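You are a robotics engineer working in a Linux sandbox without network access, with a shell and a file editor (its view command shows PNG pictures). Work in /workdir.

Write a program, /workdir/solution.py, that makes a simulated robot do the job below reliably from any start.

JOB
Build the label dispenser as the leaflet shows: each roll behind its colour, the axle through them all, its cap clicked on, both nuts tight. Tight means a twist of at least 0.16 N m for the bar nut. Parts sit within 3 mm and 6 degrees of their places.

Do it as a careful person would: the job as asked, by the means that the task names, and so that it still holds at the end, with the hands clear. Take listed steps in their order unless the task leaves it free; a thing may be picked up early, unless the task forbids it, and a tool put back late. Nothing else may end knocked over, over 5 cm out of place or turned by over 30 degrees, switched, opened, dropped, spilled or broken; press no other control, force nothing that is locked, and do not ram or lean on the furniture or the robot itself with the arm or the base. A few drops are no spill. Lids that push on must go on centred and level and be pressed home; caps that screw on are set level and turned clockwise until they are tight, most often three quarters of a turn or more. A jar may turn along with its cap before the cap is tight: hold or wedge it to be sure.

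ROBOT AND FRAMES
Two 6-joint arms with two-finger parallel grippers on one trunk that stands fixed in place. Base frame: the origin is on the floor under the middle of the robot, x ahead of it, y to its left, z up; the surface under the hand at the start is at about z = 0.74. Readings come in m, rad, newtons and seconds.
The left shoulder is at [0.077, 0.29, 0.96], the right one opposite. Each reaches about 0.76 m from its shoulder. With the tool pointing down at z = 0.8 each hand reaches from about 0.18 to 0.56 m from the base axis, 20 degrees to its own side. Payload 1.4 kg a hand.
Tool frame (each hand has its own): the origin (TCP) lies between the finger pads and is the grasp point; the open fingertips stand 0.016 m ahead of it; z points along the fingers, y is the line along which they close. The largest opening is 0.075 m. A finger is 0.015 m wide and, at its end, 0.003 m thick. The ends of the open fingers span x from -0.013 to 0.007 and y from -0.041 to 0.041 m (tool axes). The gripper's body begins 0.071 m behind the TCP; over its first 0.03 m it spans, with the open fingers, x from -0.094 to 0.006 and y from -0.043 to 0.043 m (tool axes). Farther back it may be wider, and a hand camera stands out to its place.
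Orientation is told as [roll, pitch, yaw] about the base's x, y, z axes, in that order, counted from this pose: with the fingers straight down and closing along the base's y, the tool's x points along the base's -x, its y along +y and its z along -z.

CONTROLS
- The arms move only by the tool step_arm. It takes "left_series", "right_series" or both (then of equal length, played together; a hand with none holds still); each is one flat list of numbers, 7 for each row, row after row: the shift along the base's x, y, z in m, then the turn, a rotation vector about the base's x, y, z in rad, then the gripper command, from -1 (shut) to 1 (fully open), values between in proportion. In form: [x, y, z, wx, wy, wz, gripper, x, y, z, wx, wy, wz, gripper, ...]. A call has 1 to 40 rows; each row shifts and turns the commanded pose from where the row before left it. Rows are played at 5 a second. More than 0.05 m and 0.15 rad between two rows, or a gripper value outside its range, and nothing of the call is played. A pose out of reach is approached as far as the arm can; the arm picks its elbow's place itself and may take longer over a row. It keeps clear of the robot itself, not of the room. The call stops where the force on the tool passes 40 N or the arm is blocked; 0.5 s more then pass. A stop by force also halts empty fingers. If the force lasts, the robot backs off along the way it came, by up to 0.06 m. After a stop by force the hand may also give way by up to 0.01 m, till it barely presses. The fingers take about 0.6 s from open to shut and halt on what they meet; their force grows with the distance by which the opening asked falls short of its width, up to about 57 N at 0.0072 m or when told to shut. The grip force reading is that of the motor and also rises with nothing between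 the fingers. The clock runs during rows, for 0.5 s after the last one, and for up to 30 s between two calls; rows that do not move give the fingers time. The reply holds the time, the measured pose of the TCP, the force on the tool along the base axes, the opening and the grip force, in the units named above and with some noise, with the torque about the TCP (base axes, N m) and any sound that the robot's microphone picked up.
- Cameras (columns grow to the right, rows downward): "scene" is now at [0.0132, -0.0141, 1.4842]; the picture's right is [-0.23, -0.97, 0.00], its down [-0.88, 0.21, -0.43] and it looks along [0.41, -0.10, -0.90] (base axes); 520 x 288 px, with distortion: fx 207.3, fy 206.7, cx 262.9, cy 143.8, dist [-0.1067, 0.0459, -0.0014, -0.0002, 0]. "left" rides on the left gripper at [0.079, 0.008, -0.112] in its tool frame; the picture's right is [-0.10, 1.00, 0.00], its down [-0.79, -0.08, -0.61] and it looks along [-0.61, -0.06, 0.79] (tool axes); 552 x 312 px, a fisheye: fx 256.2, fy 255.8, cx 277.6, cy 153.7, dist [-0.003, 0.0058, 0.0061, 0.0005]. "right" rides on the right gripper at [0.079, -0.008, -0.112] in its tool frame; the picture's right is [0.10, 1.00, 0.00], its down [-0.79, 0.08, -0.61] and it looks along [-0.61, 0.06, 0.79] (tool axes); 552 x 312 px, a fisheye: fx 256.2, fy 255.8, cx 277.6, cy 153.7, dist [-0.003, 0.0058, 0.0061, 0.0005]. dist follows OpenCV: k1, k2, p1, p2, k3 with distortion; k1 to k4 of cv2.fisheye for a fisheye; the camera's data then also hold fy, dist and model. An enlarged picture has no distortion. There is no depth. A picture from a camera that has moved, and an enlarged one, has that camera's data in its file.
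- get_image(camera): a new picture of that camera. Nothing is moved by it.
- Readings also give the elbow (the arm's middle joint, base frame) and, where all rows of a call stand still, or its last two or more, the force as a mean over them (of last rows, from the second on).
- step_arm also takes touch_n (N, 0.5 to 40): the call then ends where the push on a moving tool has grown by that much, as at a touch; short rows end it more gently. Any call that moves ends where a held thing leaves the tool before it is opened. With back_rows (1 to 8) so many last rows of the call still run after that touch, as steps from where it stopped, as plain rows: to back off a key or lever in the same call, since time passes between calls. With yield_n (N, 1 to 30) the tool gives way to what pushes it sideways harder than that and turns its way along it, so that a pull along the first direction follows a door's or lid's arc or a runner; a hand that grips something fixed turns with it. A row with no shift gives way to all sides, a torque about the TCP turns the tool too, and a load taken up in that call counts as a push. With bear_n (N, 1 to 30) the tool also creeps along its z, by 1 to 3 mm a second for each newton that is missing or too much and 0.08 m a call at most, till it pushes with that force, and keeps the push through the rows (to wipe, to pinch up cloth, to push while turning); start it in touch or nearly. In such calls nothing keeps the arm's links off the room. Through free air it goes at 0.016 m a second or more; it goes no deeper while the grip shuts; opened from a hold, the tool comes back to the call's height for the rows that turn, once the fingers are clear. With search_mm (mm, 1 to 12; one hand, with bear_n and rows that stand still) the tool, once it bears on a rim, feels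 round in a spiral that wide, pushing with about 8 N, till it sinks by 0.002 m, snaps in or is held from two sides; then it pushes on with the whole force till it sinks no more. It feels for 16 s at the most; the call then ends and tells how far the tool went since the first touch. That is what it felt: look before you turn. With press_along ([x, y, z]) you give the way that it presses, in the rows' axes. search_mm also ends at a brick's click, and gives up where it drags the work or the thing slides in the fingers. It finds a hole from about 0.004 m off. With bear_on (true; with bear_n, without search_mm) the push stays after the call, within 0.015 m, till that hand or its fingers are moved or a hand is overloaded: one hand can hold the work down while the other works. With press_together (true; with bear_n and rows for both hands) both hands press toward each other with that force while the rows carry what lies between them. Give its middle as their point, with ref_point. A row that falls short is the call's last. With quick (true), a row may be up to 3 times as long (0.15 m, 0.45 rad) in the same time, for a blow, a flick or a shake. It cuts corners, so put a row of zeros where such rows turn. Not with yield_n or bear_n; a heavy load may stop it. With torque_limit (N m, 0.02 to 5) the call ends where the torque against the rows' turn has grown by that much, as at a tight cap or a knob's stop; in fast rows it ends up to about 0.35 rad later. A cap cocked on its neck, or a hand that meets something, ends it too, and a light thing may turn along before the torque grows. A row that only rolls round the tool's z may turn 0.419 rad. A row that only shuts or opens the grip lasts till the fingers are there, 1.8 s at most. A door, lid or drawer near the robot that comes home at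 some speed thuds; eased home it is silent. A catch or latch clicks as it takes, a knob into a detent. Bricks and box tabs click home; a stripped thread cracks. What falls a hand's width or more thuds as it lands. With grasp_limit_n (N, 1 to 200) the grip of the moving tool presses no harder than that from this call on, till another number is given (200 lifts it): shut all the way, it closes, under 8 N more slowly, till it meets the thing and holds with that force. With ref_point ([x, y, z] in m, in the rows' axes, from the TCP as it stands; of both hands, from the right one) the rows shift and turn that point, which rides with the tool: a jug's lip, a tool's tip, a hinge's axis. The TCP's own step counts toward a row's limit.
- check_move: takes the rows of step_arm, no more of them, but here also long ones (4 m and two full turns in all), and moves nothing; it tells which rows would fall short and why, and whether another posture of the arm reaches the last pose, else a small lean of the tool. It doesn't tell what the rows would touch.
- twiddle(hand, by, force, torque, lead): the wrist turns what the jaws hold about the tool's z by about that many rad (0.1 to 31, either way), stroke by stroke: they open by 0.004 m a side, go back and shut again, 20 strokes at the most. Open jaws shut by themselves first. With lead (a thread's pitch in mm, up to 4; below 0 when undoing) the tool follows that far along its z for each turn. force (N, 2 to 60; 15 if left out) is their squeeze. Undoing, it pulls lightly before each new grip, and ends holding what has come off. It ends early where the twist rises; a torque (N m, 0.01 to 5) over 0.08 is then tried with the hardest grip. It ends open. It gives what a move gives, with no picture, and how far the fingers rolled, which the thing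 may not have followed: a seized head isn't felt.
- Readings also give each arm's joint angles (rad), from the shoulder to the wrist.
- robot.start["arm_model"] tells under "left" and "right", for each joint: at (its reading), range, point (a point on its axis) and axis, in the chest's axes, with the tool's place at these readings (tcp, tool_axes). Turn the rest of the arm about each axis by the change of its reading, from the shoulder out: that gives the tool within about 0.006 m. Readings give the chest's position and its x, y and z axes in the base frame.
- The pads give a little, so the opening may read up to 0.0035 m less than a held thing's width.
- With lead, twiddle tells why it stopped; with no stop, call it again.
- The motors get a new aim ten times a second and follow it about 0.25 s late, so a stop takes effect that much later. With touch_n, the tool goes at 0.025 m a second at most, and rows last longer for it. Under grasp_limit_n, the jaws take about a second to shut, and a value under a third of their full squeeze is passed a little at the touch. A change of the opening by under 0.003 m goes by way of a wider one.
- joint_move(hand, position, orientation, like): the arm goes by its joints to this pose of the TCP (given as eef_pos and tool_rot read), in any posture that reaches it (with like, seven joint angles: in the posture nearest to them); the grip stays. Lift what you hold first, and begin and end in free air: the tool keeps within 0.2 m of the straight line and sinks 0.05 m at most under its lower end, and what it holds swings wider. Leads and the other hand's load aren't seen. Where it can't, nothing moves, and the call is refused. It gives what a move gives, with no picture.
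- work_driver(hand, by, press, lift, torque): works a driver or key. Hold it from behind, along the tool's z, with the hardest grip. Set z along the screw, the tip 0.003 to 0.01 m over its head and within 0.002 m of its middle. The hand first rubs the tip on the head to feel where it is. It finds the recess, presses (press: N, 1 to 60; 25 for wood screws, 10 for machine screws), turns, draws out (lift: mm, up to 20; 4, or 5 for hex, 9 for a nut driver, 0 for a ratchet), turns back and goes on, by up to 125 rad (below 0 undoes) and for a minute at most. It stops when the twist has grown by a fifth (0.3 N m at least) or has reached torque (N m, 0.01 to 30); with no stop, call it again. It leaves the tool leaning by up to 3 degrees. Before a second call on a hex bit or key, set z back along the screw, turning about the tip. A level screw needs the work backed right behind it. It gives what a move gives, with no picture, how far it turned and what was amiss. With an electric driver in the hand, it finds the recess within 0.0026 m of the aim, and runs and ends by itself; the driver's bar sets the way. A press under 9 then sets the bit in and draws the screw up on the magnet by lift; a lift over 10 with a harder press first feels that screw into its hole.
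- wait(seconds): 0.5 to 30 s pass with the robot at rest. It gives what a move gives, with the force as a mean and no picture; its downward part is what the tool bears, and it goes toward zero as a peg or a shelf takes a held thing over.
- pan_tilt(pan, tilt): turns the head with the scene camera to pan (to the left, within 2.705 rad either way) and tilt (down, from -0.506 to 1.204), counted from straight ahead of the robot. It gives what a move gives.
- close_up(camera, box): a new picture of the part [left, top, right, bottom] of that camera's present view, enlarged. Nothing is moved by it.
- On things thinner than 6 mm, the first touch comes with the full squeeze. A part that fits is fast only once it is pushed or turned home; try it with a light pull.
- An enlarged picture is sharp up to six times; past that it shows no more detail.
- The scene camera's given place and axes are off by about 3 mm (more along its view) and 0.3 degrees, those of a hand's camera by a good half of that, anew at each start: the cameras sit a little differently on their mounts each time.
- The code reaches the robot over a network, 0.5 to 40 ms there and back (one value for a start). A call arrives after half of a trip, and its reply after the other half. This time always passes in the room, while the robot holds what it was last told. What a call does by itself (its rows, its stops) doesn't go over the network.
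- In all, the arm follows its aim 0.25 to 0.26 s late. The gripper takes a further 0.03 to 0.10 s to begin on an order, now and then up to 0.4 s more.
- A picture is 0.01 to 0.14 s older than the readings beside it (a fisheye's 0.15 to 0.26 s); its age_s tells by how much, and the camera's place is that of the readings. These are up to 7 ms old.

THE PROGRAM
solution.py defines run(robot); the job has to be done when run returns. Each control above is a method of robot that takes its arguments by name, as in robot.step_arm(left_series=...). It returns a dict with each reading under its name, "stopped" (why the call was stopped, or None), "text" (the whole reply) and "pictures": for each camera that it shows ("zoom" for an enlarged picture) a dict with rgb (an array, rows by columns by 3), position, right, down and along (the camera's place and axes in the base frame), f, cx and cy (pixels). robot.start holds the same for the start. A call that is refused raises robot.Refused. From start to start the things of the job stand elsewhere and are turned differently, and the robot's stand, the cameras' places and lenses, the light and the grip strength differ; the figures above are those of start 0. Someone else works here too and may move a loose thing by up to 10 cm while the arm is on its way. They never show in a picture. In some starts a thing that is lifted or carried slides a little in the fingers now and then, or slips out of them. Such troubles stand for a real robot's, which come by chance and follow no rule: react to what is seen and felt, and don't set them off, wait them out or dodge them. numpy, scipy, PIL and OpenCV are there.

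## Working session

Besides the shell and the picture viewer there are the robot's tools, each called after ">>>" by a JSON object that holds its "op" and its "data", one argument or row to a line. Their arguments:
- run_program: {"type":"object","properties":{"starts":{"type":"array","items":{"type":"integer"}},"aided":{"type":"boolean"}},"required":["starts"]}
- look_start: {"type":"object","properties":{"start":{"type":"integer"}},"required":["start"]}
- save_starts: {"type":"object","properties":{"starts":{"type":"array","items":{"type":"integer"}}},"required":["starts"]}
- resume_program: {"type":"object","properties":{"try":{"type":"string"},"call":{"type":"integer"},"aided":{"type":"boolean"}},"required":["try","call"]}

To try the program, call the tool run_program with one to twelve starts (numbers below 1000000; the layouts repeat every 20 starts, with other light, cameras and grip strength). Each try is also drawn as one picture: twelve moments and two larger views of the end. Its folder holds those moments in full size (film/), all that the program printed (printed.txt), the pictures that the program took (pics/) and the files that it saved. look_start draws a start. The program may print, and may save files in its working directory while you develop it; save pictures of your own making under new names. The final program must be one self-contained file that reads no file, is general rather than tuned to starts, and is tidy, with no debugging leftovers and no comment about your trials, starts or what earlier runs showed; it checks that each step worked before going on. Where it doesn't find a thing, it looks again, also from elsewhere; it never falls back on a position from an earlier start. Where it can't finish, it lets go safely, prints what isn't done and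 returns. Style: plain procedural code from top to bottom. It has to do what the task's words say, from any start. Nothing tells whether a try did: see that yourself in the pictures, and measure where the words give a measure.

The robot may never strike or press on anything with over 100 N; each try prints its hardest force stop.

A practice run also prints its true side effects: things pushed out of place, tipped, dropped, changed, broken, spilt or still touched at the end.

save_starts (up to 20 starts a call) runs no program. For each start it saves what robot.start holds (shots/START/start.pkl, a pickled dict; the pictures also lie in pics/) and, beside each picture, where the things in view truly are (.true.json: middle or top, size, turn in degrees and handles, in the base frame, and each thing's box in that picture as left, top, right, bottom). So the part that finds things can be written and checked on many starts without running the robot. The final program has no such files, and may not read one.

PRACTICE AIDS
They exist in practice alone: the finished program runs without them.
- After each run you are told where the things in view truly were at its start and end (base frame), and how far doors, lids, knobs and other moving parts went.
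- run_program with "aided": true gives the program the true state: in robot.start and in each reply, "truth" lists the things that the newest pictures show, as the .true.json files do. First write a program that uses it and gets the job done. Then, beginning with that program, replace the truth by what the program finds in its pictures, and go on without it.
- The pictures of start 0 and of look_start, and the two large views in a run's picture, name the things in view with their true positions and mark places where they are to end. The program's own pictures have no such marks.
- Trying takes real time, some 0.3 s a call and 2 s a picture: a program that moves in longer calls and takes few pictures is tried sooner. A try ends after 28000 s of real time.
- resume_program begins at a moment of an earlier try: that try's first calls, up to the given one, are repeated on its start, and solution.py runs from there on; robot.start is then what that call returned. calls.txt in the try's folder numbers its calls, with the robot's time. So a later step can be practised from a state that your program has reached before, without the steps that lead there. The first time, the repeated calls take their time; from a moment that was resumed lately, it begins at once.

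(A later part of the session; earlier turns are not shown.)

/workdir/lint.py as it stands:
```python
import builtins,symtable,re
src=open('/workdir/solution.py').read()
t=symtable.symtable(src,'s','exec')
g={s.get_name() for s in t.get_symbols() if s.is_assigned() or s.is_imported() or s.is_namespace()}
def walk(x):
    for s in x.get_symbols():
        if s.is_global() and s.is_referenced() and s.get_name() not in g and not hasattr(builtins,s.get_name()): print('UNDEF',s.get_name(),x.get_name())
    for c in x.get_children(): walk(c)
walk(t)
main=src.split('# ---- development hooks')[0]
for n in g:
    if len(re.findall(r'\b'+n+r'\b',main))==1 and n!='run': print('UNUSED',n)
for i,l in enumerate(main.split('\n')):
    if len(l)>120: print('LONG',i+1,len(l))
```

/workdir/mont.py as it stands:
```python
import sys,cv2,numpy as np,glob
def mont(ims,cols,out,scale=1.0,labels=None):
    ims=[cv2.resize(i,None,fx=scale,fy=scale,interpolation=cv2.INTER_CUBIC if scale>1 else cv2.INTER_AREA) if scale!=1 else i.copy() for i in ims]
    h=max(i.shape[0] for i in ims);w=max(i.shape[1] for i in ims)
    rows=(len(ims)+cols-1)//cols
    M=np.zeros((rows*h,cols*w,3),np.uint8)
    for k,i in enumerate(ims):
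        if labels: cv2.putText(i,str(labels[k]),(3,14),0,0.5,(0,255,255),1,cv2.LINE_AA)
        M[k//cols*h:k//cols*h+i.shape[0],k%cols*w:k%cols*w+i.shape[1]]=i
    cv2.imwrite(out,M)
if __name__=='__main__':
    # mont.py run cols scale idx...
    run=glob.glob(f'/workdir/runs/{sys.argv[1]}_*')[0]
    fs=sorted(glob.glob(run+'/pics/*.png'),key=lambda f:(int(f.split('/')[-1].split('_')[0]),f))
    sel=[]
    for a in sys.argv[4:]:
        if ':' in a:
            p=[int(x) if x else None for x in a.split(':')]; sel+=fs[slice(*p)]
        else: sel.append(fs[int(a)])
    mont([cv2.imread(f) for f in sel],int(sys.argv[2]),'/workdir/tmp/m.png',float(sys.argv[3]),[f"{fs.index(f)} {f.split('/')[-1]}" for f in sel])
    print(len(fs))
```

>>> {"op": "run_program", "data": {
  "starts": [144,145,146,147,148,149,150,151,152,153,154,155]
}}

```text
start 144: the program ran to its end; ended at 1247 s after 954 calls; force stops 0; side effects: none; picture: runs/040_start144/film.png
truly, at the start (base frame, m): end plate middle [0.407, 0.332, 0.787], turned -90.0 degrees; divider middle [0.407, 0.406, 0.787], turned -90.0 degrees; divider middle [0.407, 0.184, 0.787], turned -90.0 degrees; divider middle [0.407, 0.295, 0.787], turned -90.0 degrees; divider middle [0.407, 0.369, 0.787], turned -90.0 degrees; divider middle [0.407, 0.258, 0.787], turned -90.0 degrees; end plate middle [0.407, 0.221, 0.787], turned -90.0 degrees; red label roll middle [0.382, -0.375, 0.779], turned -51.0 degrees; orange label roll middle [0.497, -0.215, 0.779], turned -51.0 degrees; yellow label roll middle [0.382, -0.295, 0.779], turned -51.0 degrees; green label roll middle [0.382, -0.215, 0.779], turned -51.0 degrees; blue label roll middle [0.497, -0.375, 0.779], turned -51.0 degrees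; purple label roll middle [0.497, -0.295, 0.779], turned -51.0 degrees; axle middle [0.517, -0.004, 0.768], turned -19.0 degrees; guide bar middle [0.569, 0.0, 0.765], turned -90.0 degrees; axle cap middle [0.532, 0.22, 0.759], turned -90.0 degrees
truly, at the end (base frame, m): end plate middle [0.433, 0.102, 0.793], turned -90.0 degrees; divider middle [0.433, 0.069, 0.793], turned -90.0 degrees; divider middle [0.433, -0.068, 0.793], turned -90.0 degrees; divider middle [0.433, 0.001, 0.793], turned -90.0 degrees; divider middle [0.433, 0.035, 0.793], turned -90.0 degrees; divider middle [0.433, -0.033, 0.793], turned -90.0 degrees; end plate middle [0.433, -0.1, 0.793], turned -90.0 degrees; red label roll middle [0.433, 0.086, 0.801], turned 0.0 degrees; orange label roll middle [0.432, 0.052, 0.801], turned 0.0 degrees; yellow label roll middle [0.432, 0.017, 0.801], turned 0.0 degrees; green label roll middle [0.432, -0.016, 0.801], turned 0.0 degrees; blue label roll middle [0.432, -0.051, 0.801], turned 0.0 degrees; purple label roll middle [0.432, -0.083, 0.801], turned 180.0 degrees; axle middle [0.433, -0.002, 0.8], turned 179.0 degrees; guide bar middle [0.381, 0.0, 0.779], turned -90.0 degrees; axle cap middle [0.433, 0.117, 0.8], turned 0.0 degrees
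Trying again: the bar slipped out of the right hand.
The dispenser is built.

start 145: the program ran to its end; ended at 1346 s after 1081 calls; force stops 0; side effects: none; picture: runs/040_start145/film.png
truly, at the start (base frame, m): end plate middle [0.357, 0.282, 0.787], turned -90.0 degrees; divider middle [0.357, 0.356, 0.787], turned -90.0 degrees; divider middle [0.357, 0.134, 0.787], turned -90.0 degrees; divider middle [0.357, 0.245, 0.787], turned -90.0 degrees; divider middle [0.357, 0.319, 0.787], turned -90.0 degrees; divider middle [0.357, 0.208, 0.787], turned -90.0 degrees; end plate middle [0.357, 0.171, 0.787], turned -90.0 degrees; red label roll middle [0.332, -0.425, 0.779], turned -51.0 degrees; orange label roll middle [0.447, -0.265, 0.779], turned -51.0 degrees; yellow label roll middle [0.332, -0.345, 0.779], turned -51.0 degrees; green label roll middle [0.332, -0.265, 0.779], turned -51.0 degrees; blue label roll middle [0.447, -0.425, 0.779], turned -51.0 degrees; purple label roll middle [0.447, -0.345, 0.779], turned -51.0 degrees; axle middle [0.467, -0.054, 0.768], turned -19.0 degrees; guide bar middle [0.519, -0.05, 0.765], turned -90.0 degrees; axle cap middle [0.485, 0.129, 0.759], turned -104.0 degrees
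truly, at the end (base frame, m): end plate middle [0.383, 0.051, 0.793], turned -90.0 degrees; divider middle [0.383, 0.018, 0.793], turned -90.0 degrees; divider middle [0.382, -0.118, 0.793], turned -90.0 degrees; divider middle [0.382, -0.05, 0.793], turned -90.0 degrees; divider middle [0.383, -0.016, 0.793], turned -90.0 degrees; divider middle [0.382, -0.084, 0.793], turned -90.0 degrees; end plate middle [0.382, -0.152, 0.793], turned -90.0 degrees; red label roll middle [0.383, 0.035, 0.801], turned 0.0 degrees; orange label roll middle [0.383, 0.001, 0.801], turned 0.0 degrees; yellow label roll middle [0.382, -0.032, 0.801], turned 0.0 degrees; green label roll middle [0.382, -0.066, 0.801], turned 0.0 degrees; blue label roll middle [0.382, -0.1, 0.801], turned 0.0 degrees; purple label roll middle [0.382, -0.133, 0.801], turned 0.0 degrees; axle middle [0.382, -0.053, 0.8], turned -175.0 degrees; guide bar middle [0.331, -0.049, 0.779], turned -90.0 degrees; axle cap middle [0.383, 0.066, 0.8], turned 179.0 degrees
The dispenser is built.

start 146: the program ran to its end; ended at 1283 s after 1037 calls; force stops 0; side effects: none; picture: runs/040_start146/film.png
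truly, at the start (base frame, m): end plate middle [0.407, 0.232, 0.787], turned -90.0 degrees; divider middle [0.407, 0.306, 0.787], turned -90.0 degrees; divider middle [0.407, 0.084, 0.787], turned -90.0 degrees; divider middle [0.407, 0.195, 0.787], turned -90.0 degrees; divider middle [0.407, 0.269, 0.787], turned -90.0 degrees; divider middle [0.407, 0.158, 0.787], turned -90.0 degrees; end plate middle [0.407, 0.121, 0.787], turned -90.0 degrees; red label roll middle [0.382, -0.475, 0.779], turned -51.0 degrees; orange label roll middle [0.497, -0.315, 0.779], turned -51.0 degrees; yellow label roll middle [0.382, -0.395, 0.779], turned -51.0 degrees; green label roll middle [0.382, -0.315, 0.779], turned -51.0 degrees; blue label roll middle [0.497, -0.475, 0.779], turned -51.0 degrees; purple label roll middle [0.497, -0.395, 0.779], turned -51.0 degrees; axle middle [0.517, -0.104, 0.768], turned -19.0 degrees; guide bar middle [0.569, -0.1, 0.765], turned -90.0 degrees; axle cap middle [0.532, 0.099, 0.759], turned 139.0 degrees
truly, at the end (base frame, m): end plate middle [0.434, 0.001, 0.793], turned -90.0 degrees; divider middle [0.434, -0.032, 0.793], turned -90.0 degrees; divider middle [0.432, -0.168, 0.793], turned -90.0 degrees; divider middle [0.433, -0.1, 0.793], turned -90.0 degrees; divider middle [0.433, -0.066, 0.793], turned -90.0 degrees; divider middle [0.433, -0.134, 0.793], turned -90.0 degrees; end plate middle [0.432, -0.201, 0.793], turned -90.0 degrees; red label roll middle [0.433, -0.015, 0.801], turned 0.0 degrees; orange label roll middle [0.433, -0.049, 0.801], turned 0.0 degrees; yellow label roll middle [0.433, -0.083, 0.801], turned 0.0 degrees; green label roll middle [0.433, -0.117, 0.801], turned 0.0 degrees; blue label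 roll middle [0.433, -0.152, 0.801], turned 0.0 degrees; purple label roll middle [0.433, -0.184, 0.801], turned 0.0 degrees; axle middle [0.433, -0.104, 0.8], turned 180.0 degrees; guide bar middle [0.381, -0.099, 0.779], turned -90.0 degrees; axle cap middle [0.434, 0.015, 0.8], turned 0.0 degrees
The dispenser is built.

start 147: the program ran to its end; ended at 1328 s after 1062 calls; force stops 0; side effects: none; picture: runs/040_start147/film.png
truly, at the start (base frame, m): end plate middle [0.357, 0.232, 0.787], turned -90.0 degrees; divider middle [0.357, 0.306, 0.787], turned -90.0 degrees; divider middle [0.357, 0.084, 0.787], turned -90.0 degrees; divider middle [0.357, 0.195, 0.787], turned -90.0 degrees; divider middle [0.357, 0.269, 0.787], turned -90.0 degrees; divider middle [0.357, 0.158, 0.787], turned -90.0 degrees; end plate middle [0.357, 0.121, 0.787], turned -90.0 degrees; red label roll middle [0.332, -0.475, 0.779], turned -51.0 degrees; orange label roll middle [0.447, -0.315, 0.779], turned -51.0 degrees; yellow label roll middle [0.332, -0.395, 0.779], turned -51.0 degrees; green label roll middle [0.332, -0.315, 0.779], turned -51.0 degrees; blue label roll middle [0.447, -0.475, 0.779], turned -51.0 degrees; purple label roll middle [0.447, -0.395, 0.779], turned -51.0 degrees; axle middle [0.467, -0.104, 0.768], turned -19.0 degrees; guide bar middle [0.519, -0.1, 0.765], turned -90.0 degrees; axle cap middle [0.5, 0.076, 0.759], turned -97.0 degrees
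truly, at the end (base frame, m): end plate middle [0.383, 0.002, 0.793], turned -90.0 degrees; divider middle [0.383, -0.032, 0.793], turned -90.0 degrees; divider middle [0.382, -0.168, 0.793], turned -90.0 degrees; divider middle [0.383, -0.1, 0.793], turned -90.0 degrees; divider middle [0.383, -0.066, 0.793], turned -90.0 degrees; divider middle [0.382, -0.134, 0.793], turned -90.0 degrees; end plate middle [0.382, -0.203, 0.793], turned -90.0 degrees; red label roll middle [0.383, -0.015, 0.801], turned 0.0 degrees; orange label roll middle [0.383, -0.049, 0.801], turned 0.0 degrees; yellow label roll middle [0.383, -0.083, 0.801], turned 0.0 degrees; green label roll middle [0.382, -0.118, 0.801], turned 0.0 degrees; blue label roll middle [0.382, -0.151, 0.801], turned 0.0 degrees; purple label roll middle [0.382, -0.185, 0.801], turned 0.0 degrees; axle middle [0.382, -0.105, 0.8], turned -5.0 degrees; guide bar middle [0.33, -0.099, 0.779], turned -90.0 degrees; axle cap middle [0.383, 0.014, 0.8], turned 180.0 degrees
Trying again: the nut 1 slipped out of the left hand.
The dispenser is built.

start 148: the program ran to its end; ended at 1404 s after 1118 calls; force stops 0; side effects: none; picture: runs/040_start148/film.png
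truly, at the start (base frame, m): end plate middle [0.357, 0.182, 0.787], turned -90.0 degrees; divider middle [0.357, 0.256, 0.787], turned -90.0 degrees; divider middle [0.357, 0.034, 0.787], turned -90.0 degrees; divider middle [0.357, 0.145, 0.787], turned -90.0 degrees; divider middle [0.357, 0.219, 0.787], turned -90.0 degrees; divider middle [0.357, 0.108, 0.787], turned -90.0 degrees; end plate middle [0.357, 0.071, 0.787], turned -90.0 degrees; red label roll middle [0.332, -0.525, 0.779], turned -51.0 degrees; orange label roll middle [0.447, -0.365, 0.779], turned -51.0 degrees; yellow label roll middle [0.332, -0.445, 0.779], turned -51.0 degrees; green label roll middle [0.332, -0.365, 0.779], turned -51.0 degrees; blue label roll middle [0.447, -0.525, 0.779], turned -51.0 degrees; purple label roll middle [0.447, -0.445, 0.779], turned -51.0 degrees; axle middle [0.467, -0.154, 0.768], turned -19.0 degrees; guide bar middle [0.519, -0.15, 0.765], turned -90.0 degrees; axle cap middle [0.482, 0.07, 0.759], turned -90.0 degrees
truly, at the end (base frame, m): end plate middle [0.383, -0.048, 0.793], turned -90.0 degrees; divider middle [0.383, -0.082, 0.793], turned -90.0 degrees; divider middle [0.383, -0.218, 0.793], turned -90.0 degrees; divider middle [0.383, -0.15, 0.793], turned -90.0 degrees; divider middle [0.383, -0.116, 0.793], turned -90.0 degrees; divider middle [0.383, -0.184, 0.793], turned -90.0 degrees; end plate middle [0.383, -0.252, 0.793], turned -90.0 degrees; red label roll middle [0.383, -0.064, 0.801], turned 0.0 degrees; orange label roll middle [0.383, -0.1, 0.801], turned 0.0 degrees; yellow label roll middle [0.383, -0.132, 0.801], turned 0.0 degrees; green label roll middle [0.383, -0.167, 0.801], turned 0.0 degrees; blue label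 roll middle [0.383, -0.2, 0.801], turned 0.0 degrees; purple label roll middle [0.383, -0.234, 0.801], turned 0.0 degrees; axle middle [0.383, -0.154, 0.8], turned 180.0 degrees; guide bar middle [0.33, -0.149, 0.779], turned -90.0 degrees; axle cap middle [0.383, -0.035, 0.8], turned 180.0 degrees
Trying again: the divider 4 needs another grip.
Trying again: the axle is not seen between the fingers.
The dispenser is built.

start 149: the program ran to its end; ended at 1363 s after 1166 calls; force stops 0; side effects: none; picture: runs/040_start149/film.png
truly, at the start (base frame, m): end plate middle [0.357, 0.332, 0.787], turned -90.0 degrees; divider middle [0.357, 0.406, 0.787], turned -90.0 degrees; divider middle [0.357, 0.184, 0.787], turned -90.0 degrees; divider middle [0.357, 0.295, 0.787], turned -90.0 degrees; divider middle [0.357, 0.369, 0.787], turned -90.0 degrees; divider middle [0.357, 0.258, 0.787], turned -90.0 degrees; end plate middle [0.357, 0.221, 0.787], turned -90.0 degrees; red label roll middle [0.332, -0.375, 0.779], turned -51.0 degrees; orange label roll middle [0.447, -0.215, 0.779], turned -51.0 degrees; yellow label roll middle [0.332, -0.295, 0.779], turned -51.0 degrees; green label roll middle [0.332, -0.215, 0.779], turned -51.0 degrees; blue label roll middle [0.447, -0.375, 0.779], turned -51.0 degrees; purple label roll middle [0.447, -0.295, 0.779], turned -51.0 degrees; axle middle [0.467, -0.004, 0.768], turned -19.0 degrees; guide bar middle [0.519, 0.0, 0.765], turned -90.0 degrees; axle cap middle [0.48, 0.161, 0.759], turned 179.0 degrees
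truly, at the end (base frame, m): end plate middle [0.383, 0.102, 0.793], turned -90.0 degrees; divider middle [0.383, 0.068, 0.793], turned -90.0 degrees; divider middle [0.382, -0.068, 0.793], turned -90.0 degrees; divider middle [0.383, 0.0, 0.793], turned -90.0 degrees; divider middle [0.383, 0.034, 0.793], turned -90.0 degrees; divider middle [0.382, -0.034, 0.793], turned -90.0 degrees; end plate middle [0.382, -0.101, 0.793], turned -90.0 degrees; red label roll middle [0.383, 0.087, 0.801], turned 0.0 degrees; orange label roll middle [0.383, 0.052, 0.801], turned 0.0 degrees; yellow label roll middle [0.382, 0.019, 0.801], turned 0.0 degrees; green label roll middle [0.382, -0.016, 0.801], turned 0.0 degrees; blue label roll middle [0.382, -0.049, 0.801], turned 0.0 degrees; purple label roll middle [0.382, -0.083, 0.801], turned 0.0 degrees; axle middle [0.383, -0.003, 0.8], turned -179.0 degrees; guide bar middle [0.33, 0.001, 0.779], turned -90.0 degrees; axle cap middle [0.383, 0.116, 0.8], turned 180.0 degrees
Trying again: the divider 4 does not go into its seat.
Trying again: the divider 4 does not go into its seat.
Trying again: the divider 2 does not go into its seat.
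The dispenser is built.

start 150: the program ran to its end; ended at 1176 s after 937 calls; force stops 0; side effects: none; picture: runs/040_start150/film.png
truly, at the start (base frame, m): end plate middle [0.307, 0.332, 0.787], turned -90.0 degrees; divider middle [0.307, 0.406, 0.787], turned -90.0 degrees; divider middle [0.307, 0.184, 0.787], turned -90.0 degrees; divider middle [0.307, 0.295, 0.787], turned -90.0 degrees; divider middle [0.307, 0.369, 0.787], turned -90.0 degrees; divider middle [0.307, 0.258, 0.787], turned -90.0 degrees; end plate middle [0.307, 0.221, 0.787], turned -90.0 degrees; red label roll middle [0.282, -0.375, 0.779], turned -51.0 degrees; orange label roll middle [0.397, -0.215, 0.779], turned -51.0 degrees; yellow label roll middle [0.282, -0.295, 0.779], turned -51.0 degrees; green label roll middle [0.282, -0.215, 0.779], turned -51.0 degrees; blue label roll middle [0.397, -0.375, 0.779], turned -51.0 degrees; purple label roll middle [0.397, -0.295, 0.779], turned -51.0 degrees; axle middle [0.417, -0.004, 0.768], turned -19.0 degrees; guide bar middle [0.469, 0.0, 0.765], turned -90.0 degrees; axle cap middle [0.444, 0.275, 0.759], turned -169.0 degrees
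truly, at the end (base frame, m): end plate middle [0.333, 0.102, 0.793], turned -90.0 degrees; divider middle [0.333, 0.068, 0.793], turned -90.0 degrees; divider middle [0.332, -0.067, 0.793], turned -90.0 degrees; divider middle [0.332, 0.001, 0.793], turned -90.0 degrees; divider middle [0.332, 0.035, 0.793], turned -90.0 degrees; divider middle [0.332, -0.033, 0.793], turned -90.0 degrees; end plate middle [0.332, -0.1, 0.793], turned -90.0 degrees; red label roll middle [0.332, 0.086, 0.801], turned 0.0 degrees; orange label roll middle [0.332, 0.052, 0.801], turned 0.0 degrees; yellow label roll middle [0.332, 0.017, 0.801], turned 0.0 degrees; green label roll middle [0.332, -0.016, 0.801], turned 0.0 degrees; blue label roll middle [0.332, -0.051, 0.801], turned 0.0 degrees; purple label roll middle [0.332, -0.083, 0.801], turned 0.0 degrees; axle middle [0.332, -0.002, 0.8], turned -180.0 degrees; guide bar middle [0.28, 0.002, 0.779], turned -90.0 degrees; axle cap middle [0.333, 0.117, 0.8], turned 0.0 degrees
The dispenser is built.

start 151: the program ran to its end; ended at 1399 s after 1101 calls; force stops 0; side effects: none; picture: runs/040_start151/film.png
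truly, at the start (base frame, m): end plate middle [0.307, 0.182, 0.787], turned -90.0 degrees; divider middle [0.307, 0.256, 0.787], turned -90.0 degrees; divider middle [0.307, 0.034, 0.787], turned -90.0 degrees; divider middle [0.307, 0.145, 0.787], turned -90.0 degrees; divider middle [0.307, 0.219, 0.787], turned -90.0 degrees; divider middle [0.307, 0.108, 0.787], turned -90.0 degrees; end plate middle [0.307, 0.071, 0.787], turned -90.0 degrees; red label roll middle [0.282, -0.525, 0.779], turned -51.0 degrees; orange label roll middle [0.397, -0.365, 0.779], turned -51.0 degrees; yellow label roll middle [0.282, -0.445, 0.779], turned -51.0 degrees; green label roll middle [0.282, -0.365, 0.779], turned -51.0 degrees; blue label roll middle [0.397, -0.525, 0.779], turned -51.0 degrees; purple label roll middle [0.397, -0.445, 0.779], turned -51.0 degrees; axle middle [0.417, -0.154, 0.768], turned -19.0 degrees; guide bar middle [0.469, -0.15, 0.765], turned -90.0 degrees; axle cap middle [0.421, 0.002, 0.759], turned -1.0 degrees
truly, at the end (base frame, m): end plate middle [0.334, -0.05, 0.793], turned -90.0 degrees; divider middle [0.333, -0.082, 0.793], turned -90.0 degrees; divider middle [0.333, -0.218, 0.793], turned -90.0 degrees; divider middle [0.333, -0.15, 0.793], turned -91.0 degrees; divider middle [0.333, -0.116, 0.793], turned -91.0 degrees; divider middle [0.333, -0.184, 0.793], turned -91.0 degrees; end plate middle [0.332, -0.252, 0.793], turned -90.0 degrees; red label roll middle [0.333, -0.067, 0.801], turned 0.0 degrees; orange label roll middle [0.333, -0.101, 0.801], turned 0.0 degrees; yellow label roll middle [0.333, -0.133, 0.801], turned 0.0 degrees; green label roll middle [0.333, -0.167, 0.801], turned 0.0 degrees; blue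 label roll middle [0.332, -0.201, 0.801], turned 0.0 degrees; purple label roll middle [0.332, -0.235, 0.801], turned 0.0 degrees; axle middle [0.333, -0.155, 0.8], turned -96.0 degrees; guide bar middle [0.281, -0.15, 0.779], turned -90.0 degrees; axle cap middle [0.334, -0.036, 0.8], turned 180.0 degrees
Trying again: the nut 2 is not where it was.
Trying again: the axle is not seen between the fingers.
The dispenser is built.

start 152: the program ran to its end; ended at 1220 s after 952 calls; force stops 0; side effects: none; picture: runs/040_start152/film.png
truly, at the start (base frame, m): end plate middle [0.357, 0.332, 0.787], turned -90.0 degrees; divider middle [0.357, 0.406, 0.787], turned -90.0 degrees; divider middle [0.357, 0.184, 0.787], turned -90.0 degrees; divider middle [0.357, 0.295, 0.787], turned -90.0 degrees; divider middle [0.357, 0.369, 0.787], turned -90.0 degrees; divider middle [0.357, 0.258, 0.787], turned -90.0 degrees; end plate middle [0.357, 0.221, 0.787], turned -90.0 degrees; red label roll middle [0.332, -0.375, 0.779], turned -51.0 degrees; orange label roll middle [0.447, -0.215, 0.779], turned -51.0 degrees; yellow label roll middle [0.332, -0.295, 0.779], turned -51.0 degrees; green label roll middle [0.332, -0.215, 0.779], turned -51.0 degrees; blue label roll middle [0.447, -0.375, 0.779], turned -51.0 degrees; purple label roll middle [0.447, -0.295, 0.779], turned -51.0 degrees; axle middle [0.467, -0.004, 0.768], turned -19.0 degrees; guide bar middle [0.519, 0.0, 0.765], turned -90.0 degrees; axle cap middle [0.466, 0.262, 0.759], turned -36.0 degrees
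truly, at the end (base frame, m): end plate middle [0.383, 0.103, 0.793], turned -90.0 degrees; divider middle [0.383, 0.07, 0.793], turned -90.0 degrees; divider middle [0.382, -0.067, 0.793], turned -90.0 degrees; divider middle [0.382, 0.001, 0.793], turned -90.0 degrees; divider middle [0.383, 0.035, 0.793], turned -91.0 degrees; divider middle [0.382, -0.033, 0.793], turned -90.0 degrees; end plate middle [0.381, -0.099, 0.793], turned -90.0 degrees; red label roll middle [0.382, 0.087, 0.801], turned 0.0 degrees; orange label roll middle [0.382, 0.052, 0.801], turned 0.0 degrees; yellow label roll middle [0.382, 0.019, 0.801], turned 0.0 degrees; green label roll middle [0.382, -0.015, 0.801], turned 0.0 degrees; blue label roll middle [0.382, -0.05, 0.801], turned 0.0 degrees; purple label roll middle [0.382, -0.082, 0.801], turned 0.0 degrees; axle middle [0.382, -0.001, 0.8], turned 177.0 degrees; guide bar middle [0.33, 0.001, 0.779], turned -90.0 degrees; axle cap middle [0.383, 0.118, 0.8], turned 0.0 degrees
Trying again: the nut 1 slipped out of the left hand.
The dispenser is built.

start 153: the program ran to its end; ended at 1207 s after 958 calls; force stops 0; side effects: none; picture: runs/040_start153/film.png
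truly, at the start (base frame, m): end plate middle [0.407, 0.332, 0.787], turned -90.0 degrees; divider middle [0.407, 0.406, 0.787], turned -90.0 degrees; divider middle [0.407, 0.184, 0.787], turned -90.0 degrees; divider middle [0.407, 0.295, 0.787], turned -90.0 degrees; divider middle [0.407, 0.369, 0.787], turned -90.0 degrees; divider middle [0.407, 0.258, 0.787], turned -90.0 degrees; end plate middle [0.407, 0.221, 0.787], turned -90.0 degrees; red label roll middle [0.382, -0.375, 0.779], turned -51.0 degrees; orange label roll middle [0.497, -0.215, 0.779], turned -51.0 degrees; yellow label roll middle [0.382, -0.295, 0.779], turned -51.0 degrees; green label roll middle [0.382, -0.215, 0.779], turned -51.0 degrees; blue label roll middle [0.497, -0.375, 0.779], turned -51.0 degrees; purple label roll middle [0.497, -0.295, 0.779], turned -51.0 degrees; axle middle [0.517, -0.004, 0.768], turned -19.0 degrees; guide bar middle [0.569, 0.0, 0.765], turned -90.0 degrees; axle cap middle [0.542, 0.173, 0.759], turned 93.0 degrees
truly, at the end (base frame, m): end plate middle [0.433, 0.103, 0.793], turned -90.0 degrees; divider middle [0.433, 0.069, 0.793], turned -90.0 degrees; divider middle [0.432, -0.067, 0.793], turned -90.0 degrees; divider middle [0.432, 0.001, 0.793], turned -90.0 degrees; divider middle [0.432, 0.034, 0.793], turned -90.0 degrees; divider middle [0.432, -0.033, 0.793], turned -90.0 degrees; end plate middle [0.432, -0.1, 0.793], turned -90.0 degrees; red label roll middle [0.432, 0.086, 0.801], turned 0.0 degrees; orange label roll middle [0.432, 0.052, 0.801], turned 0.0 degrees; yellow label roll middle [0.432, 0.017, 0.801], turned 0.0 degrees; green label roll middle [0.432, -0.017, 0.801], turned 0.0 degrees; blue label roll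 middle [0.432, -0.052, 0.801], turned 0.0 degrees; purple label roll middle [0.432, -0.084, 0.801], turned 180.0 degrees; axle middle [0.432, -0.002, 0.8], turned 180.0 degrees; guide bar middle [0.38, 0.001, 0.779], turned -90.0 degrees; axle cap middle [0.433, 0.117, 0.8], turned 180.0 degrees
The dispenser is built.

start 154: the program ran to its end; ended at 1255 s after 1019 calls; force stops 0; side effects: none; picture: runs/040_start154/film.png
truly, at the start (base frame, m): end plate middle [0.407, 0.282, 0.787], turned -90.0 degrees; divider middle [0.407, 0.356, 0.787], turned -90.0 degrees; divider middle [0.407, 0.134, 0.787], turned -90.0 degrees; divider middle [0.407, 0.245, 0.787], turned -90.0 degrees; divider middle [0.407, 0.319, 0.787], turned -90.0 degrees; divider middle [0.407, 0.208, 0.787], turned -90.0 degrees; end plate middle [0.407, 0.171, 0.787], turned -90.0 degrees; red label roll middle [0.382, -0.425, 0.779], turned -51.0 degrees; orange label roll middle [0.497, -0.265, 0.779], turned -51.0 degrees; yellow label roll middle [0.382, -0.345, 0.779], turned -51.0 degrees; green label roll middle [0.382, -0.265, 0.779], turned -51.0 degrees; blue label roll middle [0.497, -0.425, 0.779], turned -51.0 degrees; purple label roll middle [0.497, -0.345, 0.779], turned -51.0 degrees; axle middle [0.517, -0.054, 0.768], turned -19.0 degrees; guide bar middle [0.569, -0.05, 0.765], turned -90.0 degrees; axle cap middle [0.521, 0.117, 0.759], turned -140.0 degrees
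truly, at the end (base frame, m): end plate middle [0.433, 0.053, 0.793], turned -90.0 degrees; divider middle [0.433, 0.019, 0.793], turned -90.0 degrees; divider middle [0.432, -0.118, 0.793], turned -90.0 degrees; divider middle [0.433, -0.05, 0.793], turned -90.0 degrees; divider middle [0.433, -0.016, 0.793], turned -90.0 degrees; divider middle [0.432, -0.084, 0.793], turned -90.0 degrees; end plate middle [0.432, -0.15, 0.793], turned -90.0 degrees; red label roll middle [0.433, 0.035, 0.801], turned 0.0 degrees; orange label roll middle [0.433, 0.002, 0.801], turned 0.0 degrees; yellow label roll middle [0.433, -0.033, 0.801], turned 0.0 degrees; green label roll middle [0.432, -0.066, 0.801], turned 0.0 degrees; blue label roll middle [0.432, -0.101, 0.801], turned 0.0 degrees; purple label roll middle [0.432, -0.133, 0.801], turned 0.0 degrees; axle middle [0.433, -0.053, 0.8], turned 180.0 degrees; guide bar middle [0.38, -0.049, 0.779], turned -90.0 degrees; axle cap middle [0.433, 0.066, 0.8], turned 0.0 degrees
The dispenser is built.

start 155: the program ran to its end; ended at 1200 s after 963 calls; force stops 0; side effects: none; picture: runs/040_start155/film.png
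truly, at the start (base frame, m): end plate middle [0.407, 0.382, 0.787], turned -90.0 degrees; divider middle [0.407, 0.456, 0.787], turned -90.0 degrees; divider middle [0.407, 0.234, 0.787], turned -90.0 degrees; divider middle [0.407, 0.345, 0.787], turned -90.0 degrees; divider middle [0.407, 0.419, 0.787], turned -90.0 degrees; divider middle [0.407, 0.308, 0.787], turned -90.0 degrees; end plate middle [0.407, 0.271, 0.787], turned -90.0 degrees; red label roll middle [0.382, -0.325, 0.779], turned -51.0 degrees; orange label roll middle [0.497, -0.165, 0.779], turned -51.0 degrees; yellow label roll middle [0.382, -0.245, 0.779], turned -51.0 degrees; green label roll middle [0.382, -0.165, 0.779], turned -51.0 degrees; blue label roll middle [0.497, -0.325, 0.779], turned -51.0 degrees; purple label roll middle [0.497, -0.245, 0.779], turned -51.0 degrees; axle middle [0.517, 0.046, 0.768], turned -19.0 degrees; guide bar middle [0.569, 0.05, 0.765], turned -90.0 degrees; axle cap middle [0.536, 0.257, 0.759], turned 81.0 degrees
truly, at the end (base frame, m): end plate middle [0.433, 0.152, 0.793], turned -90.0 degrees; divider middle [0.433, 0.118, 0.793], turned -90.0 degrees; divider middle [0.432, -0.018, 0.793], turned -90.0 degrees; divider middle [0.433, 0.05, 0.793], turned -90.0 degrees; divider middle [0.433, 0.085, 0.793], turned -90.0 degrees; divider middle [0.433, 0.017, 0.793], turned -90.0 degrees; end plate middle [0.432, -0.051, 0.793], turned -90.0 degrees; red label roll middle [0.433, 0.136, 0.801], turned 0.0 degrees; orange label roll middle [0.433, 0.101, 0.801], turned 0.0 degrees; yellow label roll middle [0.432, 0.068, 0.801], turned 0.0 degrees; green label roll middle [0.432, 0.034, 0.801], turned 0.0 degrees; blue label roll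 middle [0.432, -0.001, 0.801], turned 0.0 degrees; purple label roll middle [0.432, -0.033, 0.801], turned 0.0 degrees; axle middle [0.432, 0.047, 0.8], turned 0.0 degrees; guide bar middle [0.381, 0.05, 0.779], turned -90.0 degrees; axle cap middle [0.433, 0.166, 0.8], turned 180.0 degrees
The dispenser is built.
```

```bash
cd /workdir && cmp solution.py tmp/final2.py && echo same && wc -l solution.py && python t50.py 040 && ls -la tmp/m.png
```

```text
same
2030 solution.py
-rw-r--r-- 1 agent agent 1887100 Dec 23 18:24 tmp/m.png
```

View /workdir/tmp/m.png

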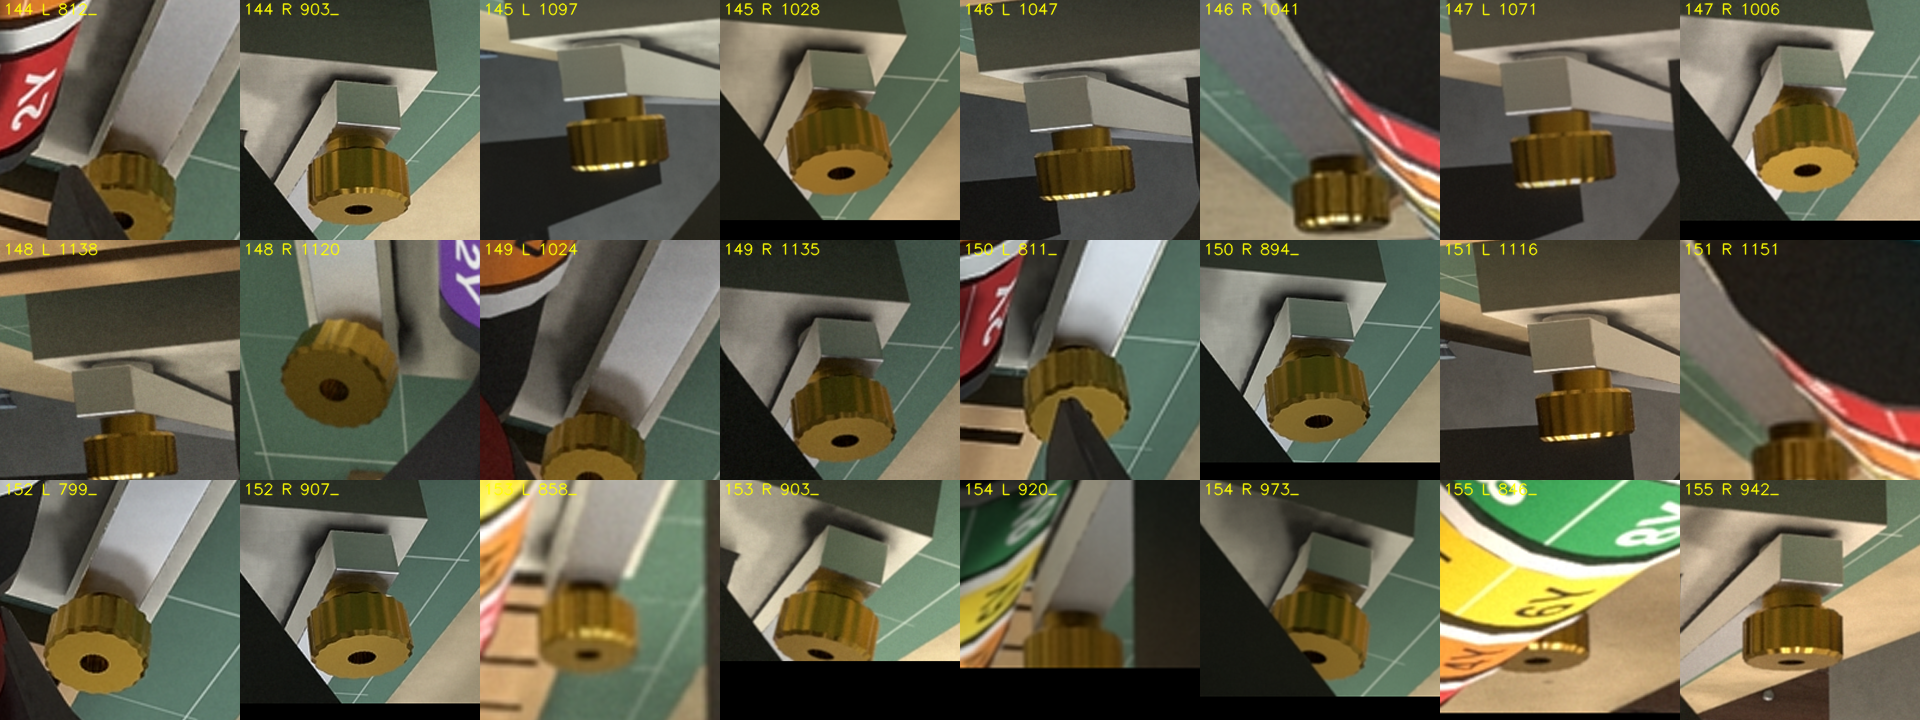

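```bash
cd /workdir && cat t50.py; cat t49.py; ls; ls tries 2>/dev/null | tail -30
```

```text
import glob,json,cv2,sys,numpy as np
from mont import mont
W={0:(.3325,-.1),1:(.3325,-.1),2:(.332,-.05),16:(.332,-.05),17:(.332,-.05),3:(.332,0),10:(.332,0),11:(.332,-.15),5:(.382,-.05),7:(.382,-.1),19:(.382,-.1),8:(.382,-.15),9:(.382,0),12:(.382,0),6:(.432,-.1),14:(.432,-.05),18:(.432,-.05),4:(.432,0),13:(.432,0),15:(.432,.05)}
ims=[];lab=[]
for d in sorted(glob.glob(f'runs/{sys.argv[1]}_*')):
    s=int(d.split('start')[1]); w=W[s%20]
    fs=sorted(glob.glob(d+'/pics/*_zoom.png'),key=lambda f:-int(f.split('/')[-1].split('_')[0]))[:70]
    for side in (1,-1):
        P=np.array([w[0]-0.052,w[1]+side*0.13,0.789]); best=None
        for f in fs:
            j=json.load(open(f[:-4]+'.json')); v=P-j['position']; c=np.array([v@j['right'],v@j['down'],v@j['along']])
            if j['position'][2]>1.3 or c[2]<0.05: continue
            u=c[:2]/c[2]*j['f']+(j['cx'],j['cy']); r=0.03*j['f']/c[2]
            if not (u>r*0.5).all() or not (u<552-r*0.5).all(): continue
            im=cv2.imread(f); M=np.float32([[120/r,0,120-u[0]*120/r],[0,120/r,120-u[1]*120/r]]); crop=cv2.warpAffine(im,M,(240,240),flags=cv2.INTER_CUBIC)
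            h=cv2.cvtColor(crop,cv2.COLOR_BGR2HSV); brass=((h[...,0]>14)&(h[...,0]<28)&(h[...,1]>170)).mean()
            sc=min(brass,0.08)*10-np.linalg.norm(v)-0.5*abs(v[2])/np.linalg.norm(v)
            if best is None or sc>best[0]: best=(sc,crop,f)
        ims.append(best[1]); lab.append(f"{s} {'L' if side>0 else 'R'} {best[2].split('/')[-1][:4]}")
mont(ims,8,'tmp/m.png',1,lab)
import glob,json,cv2,sys,numpy as np
from mont import mont
d=f'runs/{sys.argv[1]}/pics'
fs=sorted(glob.glob(d+'/*.png'),key=lambda f:int(f.split('/')[-1].split('_')[0]))
a,b,st=map(int,sys.argv[2:5]); print(len(fs))
sel=fs[a:b:st]; w=int(sys.argv[5]) if len(sys.argv)>5 else 200
ims=[]
for f in sel:
    i=cv2.imread(f); s=w/max(i.shape[:2]); ims.append(cv2.resize(i,None,fx=s,fy=s,interpolation=cv2.INTER_AREA))
mont(ims,2000//w,'tmp/m.png',1,[fs.index(f) for f in sel])
ba1.py
ba2.py
ba3.py
ba4.py
ba5.py
build.py
caps.py
dims.py
dims2.py
dump
e1.py
e10.py
e11.py
e12.py
e13.py
e14.py
e15.py
e16.py
e17.py
e18.py
e19.py
e2.py
e20.py
e3.py
e4.py
e5.py
e6.py
e7.py
e8.py
e9.py
ed1.py
ex.sh
exp1.py
exp10.py
exp11.py
exp12.py
exp13.py
exp14.py
exp15.py
exp2.py
exp3.py
exp4.py
exp5.py
exp6.py
exp7.py
exp8.py
exp9.py
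explib.py
fing.py
fits
fm.py
forces.py
fs.py
geo0.py
kv.py
lg.sh
lint.py
meas.py
mont.py
nd.py
nr.py
nr2.py
nr3.py
nv.py
off.py
pics
rect.py
rolls.py
rp.py
rs.py
runs
shots
slides.py
solution.py
src
src_bak1
src_bak10
src_bak11
src_bak2
src_bak3
src_bak4
src_bak5
src_bak6
src_bak7
src_bak8
src_bak9
src_exp8
start0
sv.py
t1.py
t10.py
t11.py
t12.py
t13.py
t14.py
t2.py
t20.py
t21.py
t22.py
t23.py
t24.py
t25.py
t26.py
t3.py
t30.py
t31.py
t32.py
t33.py
t34.py
t35.py
t36.py
t37.py
t38.py
t39.py
t4.py
t40.py
t41.py
t42.py
t43.py
t44.py
t45.py
t46.py
t47.py
t48.py
t49.py
t5.py
t50.py
t6.py
t7.py
t8.py
t9.py
tmp
wb.py
wb2.py
wb3.py
wb4.py
```

```bash
cd /workdir && for d in runs/039_* runs/040_*; do echo "== $d: $(ls $d | tr '\n' ' ')" | cut -c1-140; cat $d/printed.txt | cut -c1-200; done
```

```text
== runs/039_start132: calls.txt film film.png pics printed.txt solution.py 
The dispenser is built.
== runs/039_start133: calls.txt film film.png pics printed.txt solution.py 
The dispenser is built.
== runs/039_start134: calls.txt film film.png pics printed.txt solution.py 
The dispenser is built.
== runs/039_start135: calls.txt film film.png pics printed.txt solution.py 
The dispenser is built.
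== runs/039_start136: calls.txt film film.png pics printed.txt solution.py 
Trying again: the nut 1 is not where it was.
The dispenser is built.
== runs/039_start137: calls.txt film film.png pics printed.txt solution.py 
The dispenser is built.
== runs/039_start138: calls.txt film film.png pics printed.txt solution.py 
The dispenser is built.
== runs/039_start139: calls.txt film film.png pics printed.txt solution.py 
Trying again: the nut 1 is not where it was.
The dispenser is built.
== runs/039_start140: calls.txt film film.png pics printed.txt solution.py 
The dispenser is built.
== runs/039_start141: calls.txt film film.png pics printed.txt solution.py 
The dispenser is built.
== runs/039_start142: calls.txt film film.png pics printed.txt solution.py 
The dispenser is built.
== runs/039_start143: calls.txt film film.png pics printed.txt solution.py 
The dispenser is built.
== runs/040_start144: calls.txt film film.png pics printed.txt solution.py 
Trying again: the bar slipped out of the right hand.
The dispenser is built.
== runs/040_start145: calls.txt film film.png pics printed.txt solution.py 
The dispenser is built.
== runs/040_start146: calls.txt film film.png pics printed.txt solution.py 
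The dispenser is built.
== runs/040_start147: calls.txt film film.png pics printed.txt solution.py 
Trying again: the nut 1 slipped out of the left hand.
The dispenser is built.
== runs/040_start148: calls.txt film film.png pics printed.txt solution.py 
Trying again: the divider 4 needs another grip.
Trying again: the axle is not seen between the fingers.
The dispenser is built.
== runs/040_start149: calls.txt film film.png pics printed.txt solution.py 
Trying again: the divider 4 does not go into its seat.
Trying again: the divider 4 does not go into its seat.
Trying again: the divider 2 does not go into its seat.
The dispenser is built.
== runs/040_start150: calls.txt film film.png pics printed.txt solution.py 
The dispenser is built.
== runs/040_start151: calls.txt film film.png pics printed.txt solution.py 
Trying again: the nut 2 is not where it was.
Trying again: the axle is not seen between the fingers.
The dispenser is built.
== runs/040_start152: calls.txt film film.png pics printed.txt solution.py 
Trying again: the nut 1 slipped out of the left hand.
The dispenser is built.
== runs/040_start153: calls.txt film film.png pics printed.txt solution.py 
The dispenser is built.
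== runs/040_start154: calls.txt film film.png pics printed.txt solution.py 
The dispenser is built.
== runs/040_start155: calls.txt film film.png pics printed.txt solution.py 
The dispenser is built.
```

```bash
cd /workdir && python lint.py 2>&1 | tail -5; grep -nE "open\(|pickle|truth|imwrite|np\.load|np\.save|start [0-9]" solution.py | head; sed -n 1,40p solution.py; tail -60 solution.py
```

```text
"""Builds the label dispenser: guide bar, nuts, end plates, dividers, rolls, axle and cap.

The arms' own readings are a few millimetres and degrees off, so every step is guided by pictures.
One Kalman filter holds the errors of the arms and cameras and the poses of all parts; it is fed by
fitting the parts' outlines to the edges in enlarged pictures.
"""
import itertools

import cv2
import numpy as np
from scipy.spatial import ConvexHull

HANDS = ("left", "right")
X, Y, Z = np.eye(3)
TOOL_DOWN = np.diag([-1.0, 1.0, -1.0])
MAX_OPENING = 0.075
ARM_STIFFNESS = 1500   # N/m, in a soft posture

ROBOT = {}    # the robot, its newest readings and the cameras' lenses
ARMS = {}     # for each hand: kinematic model, read pose, opening, what it holds
FRAMES = {}   # parts, fingers and cameras, each posed on a parent frame
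BELIEF = {}   # the filter's state vector and covariance


class Trouble(Exception):
    """A step did not work."""


# ---------------------------------------------------------------- rigid motions

def turn(vector):
    """Rotation matrix of a rotation vector."""
    return cv2.Rodrigues(np.asarray(vector, float))[0]


def turn_vector(rotation):
    """Rotation vector of a rotation matrix."""
    sine = (rotation - rotation.T)[[2, 0, 1], [1, 2, 0]] / 2
    if np.linalg.norm(sine) < 1e-3 and np.trace(rotation) > 0:
        return sine
def put_back():
    """Sets down whatever a hand holds, where it was picked up."""
    for hand, arm in ARMS.items():
        if arm["holds"]:
            set_down(hand, arm["picked"])


def persist(step, *details):
    """Does a step; after trouble it withdraws and tries again, every second time with a new grip."""
    for tries_left in range(5, -1, -1):
        try:
            if tries_left < 5:
                withdraw()
            if tries_left in (1, 3):
                put_back()
            return step(*details)
        except (Trouble, ROBOT["robot"].Refused) as trouble:
            if not tries_left:
                raise
            print(f"Trying again: {trouble}.")


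def nearest_first(names):
    """Sorts like parts by their distance from the base."""
    return sorted(names, key=lambda name: np.linalg.norm(where(name, "base")[:3, 3]))


def steps():
    """The leaflet's steps in their order: what each is called, its function and its details."""
    plates = zip(nearest_first(END_PLATES) + nearest_first(DIVIDERS), [SLOTS[k] for k in (6, 0, 5, 4, 3, 2, 1)])
    stands = [where(name, "base") for name in ROLLS if not FRAMES[name]["lost"]]
    return ([("guide bar", put_in, "bar", BAR_SEAT)]
            + [(hand + " nut", screw_on, name, hand) for name, hand in zip(nearest_first(NUTS), HANDS)]
            + [(name, put_in, name, slot, SLOTS) for name, slot in plates]
            + [(name, put_in, name, CRADLES[ROLLS.index(name)], stands + CRADLES) for name in nearest_first(ROLLS)]
            + [("axle", push_axle_home), ("cap", click_cap)])


def stand_down():
    withdraw()
    put_back()
    park()


def run(robot):
    set_up(robot)
    to_do = [("the whole job",)]
    try:
        survey()
        to_do = steps()
        while to_do:
            persist(*to_do[0][1:])
            to_do.pop(0)
    except (Trouble, robot.Refused) as trouble:
        print(f"Giving up: {trouble}.")
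    try:
        stand_down()
    except (Trouble, robot.Refused) as trouble:
        print(f"The hands are not parked: {trouble}.")
    print("Not done: " + ", ".join(step[0] for step in to_do) + "." if to_do else "The dispenser is built.")
```

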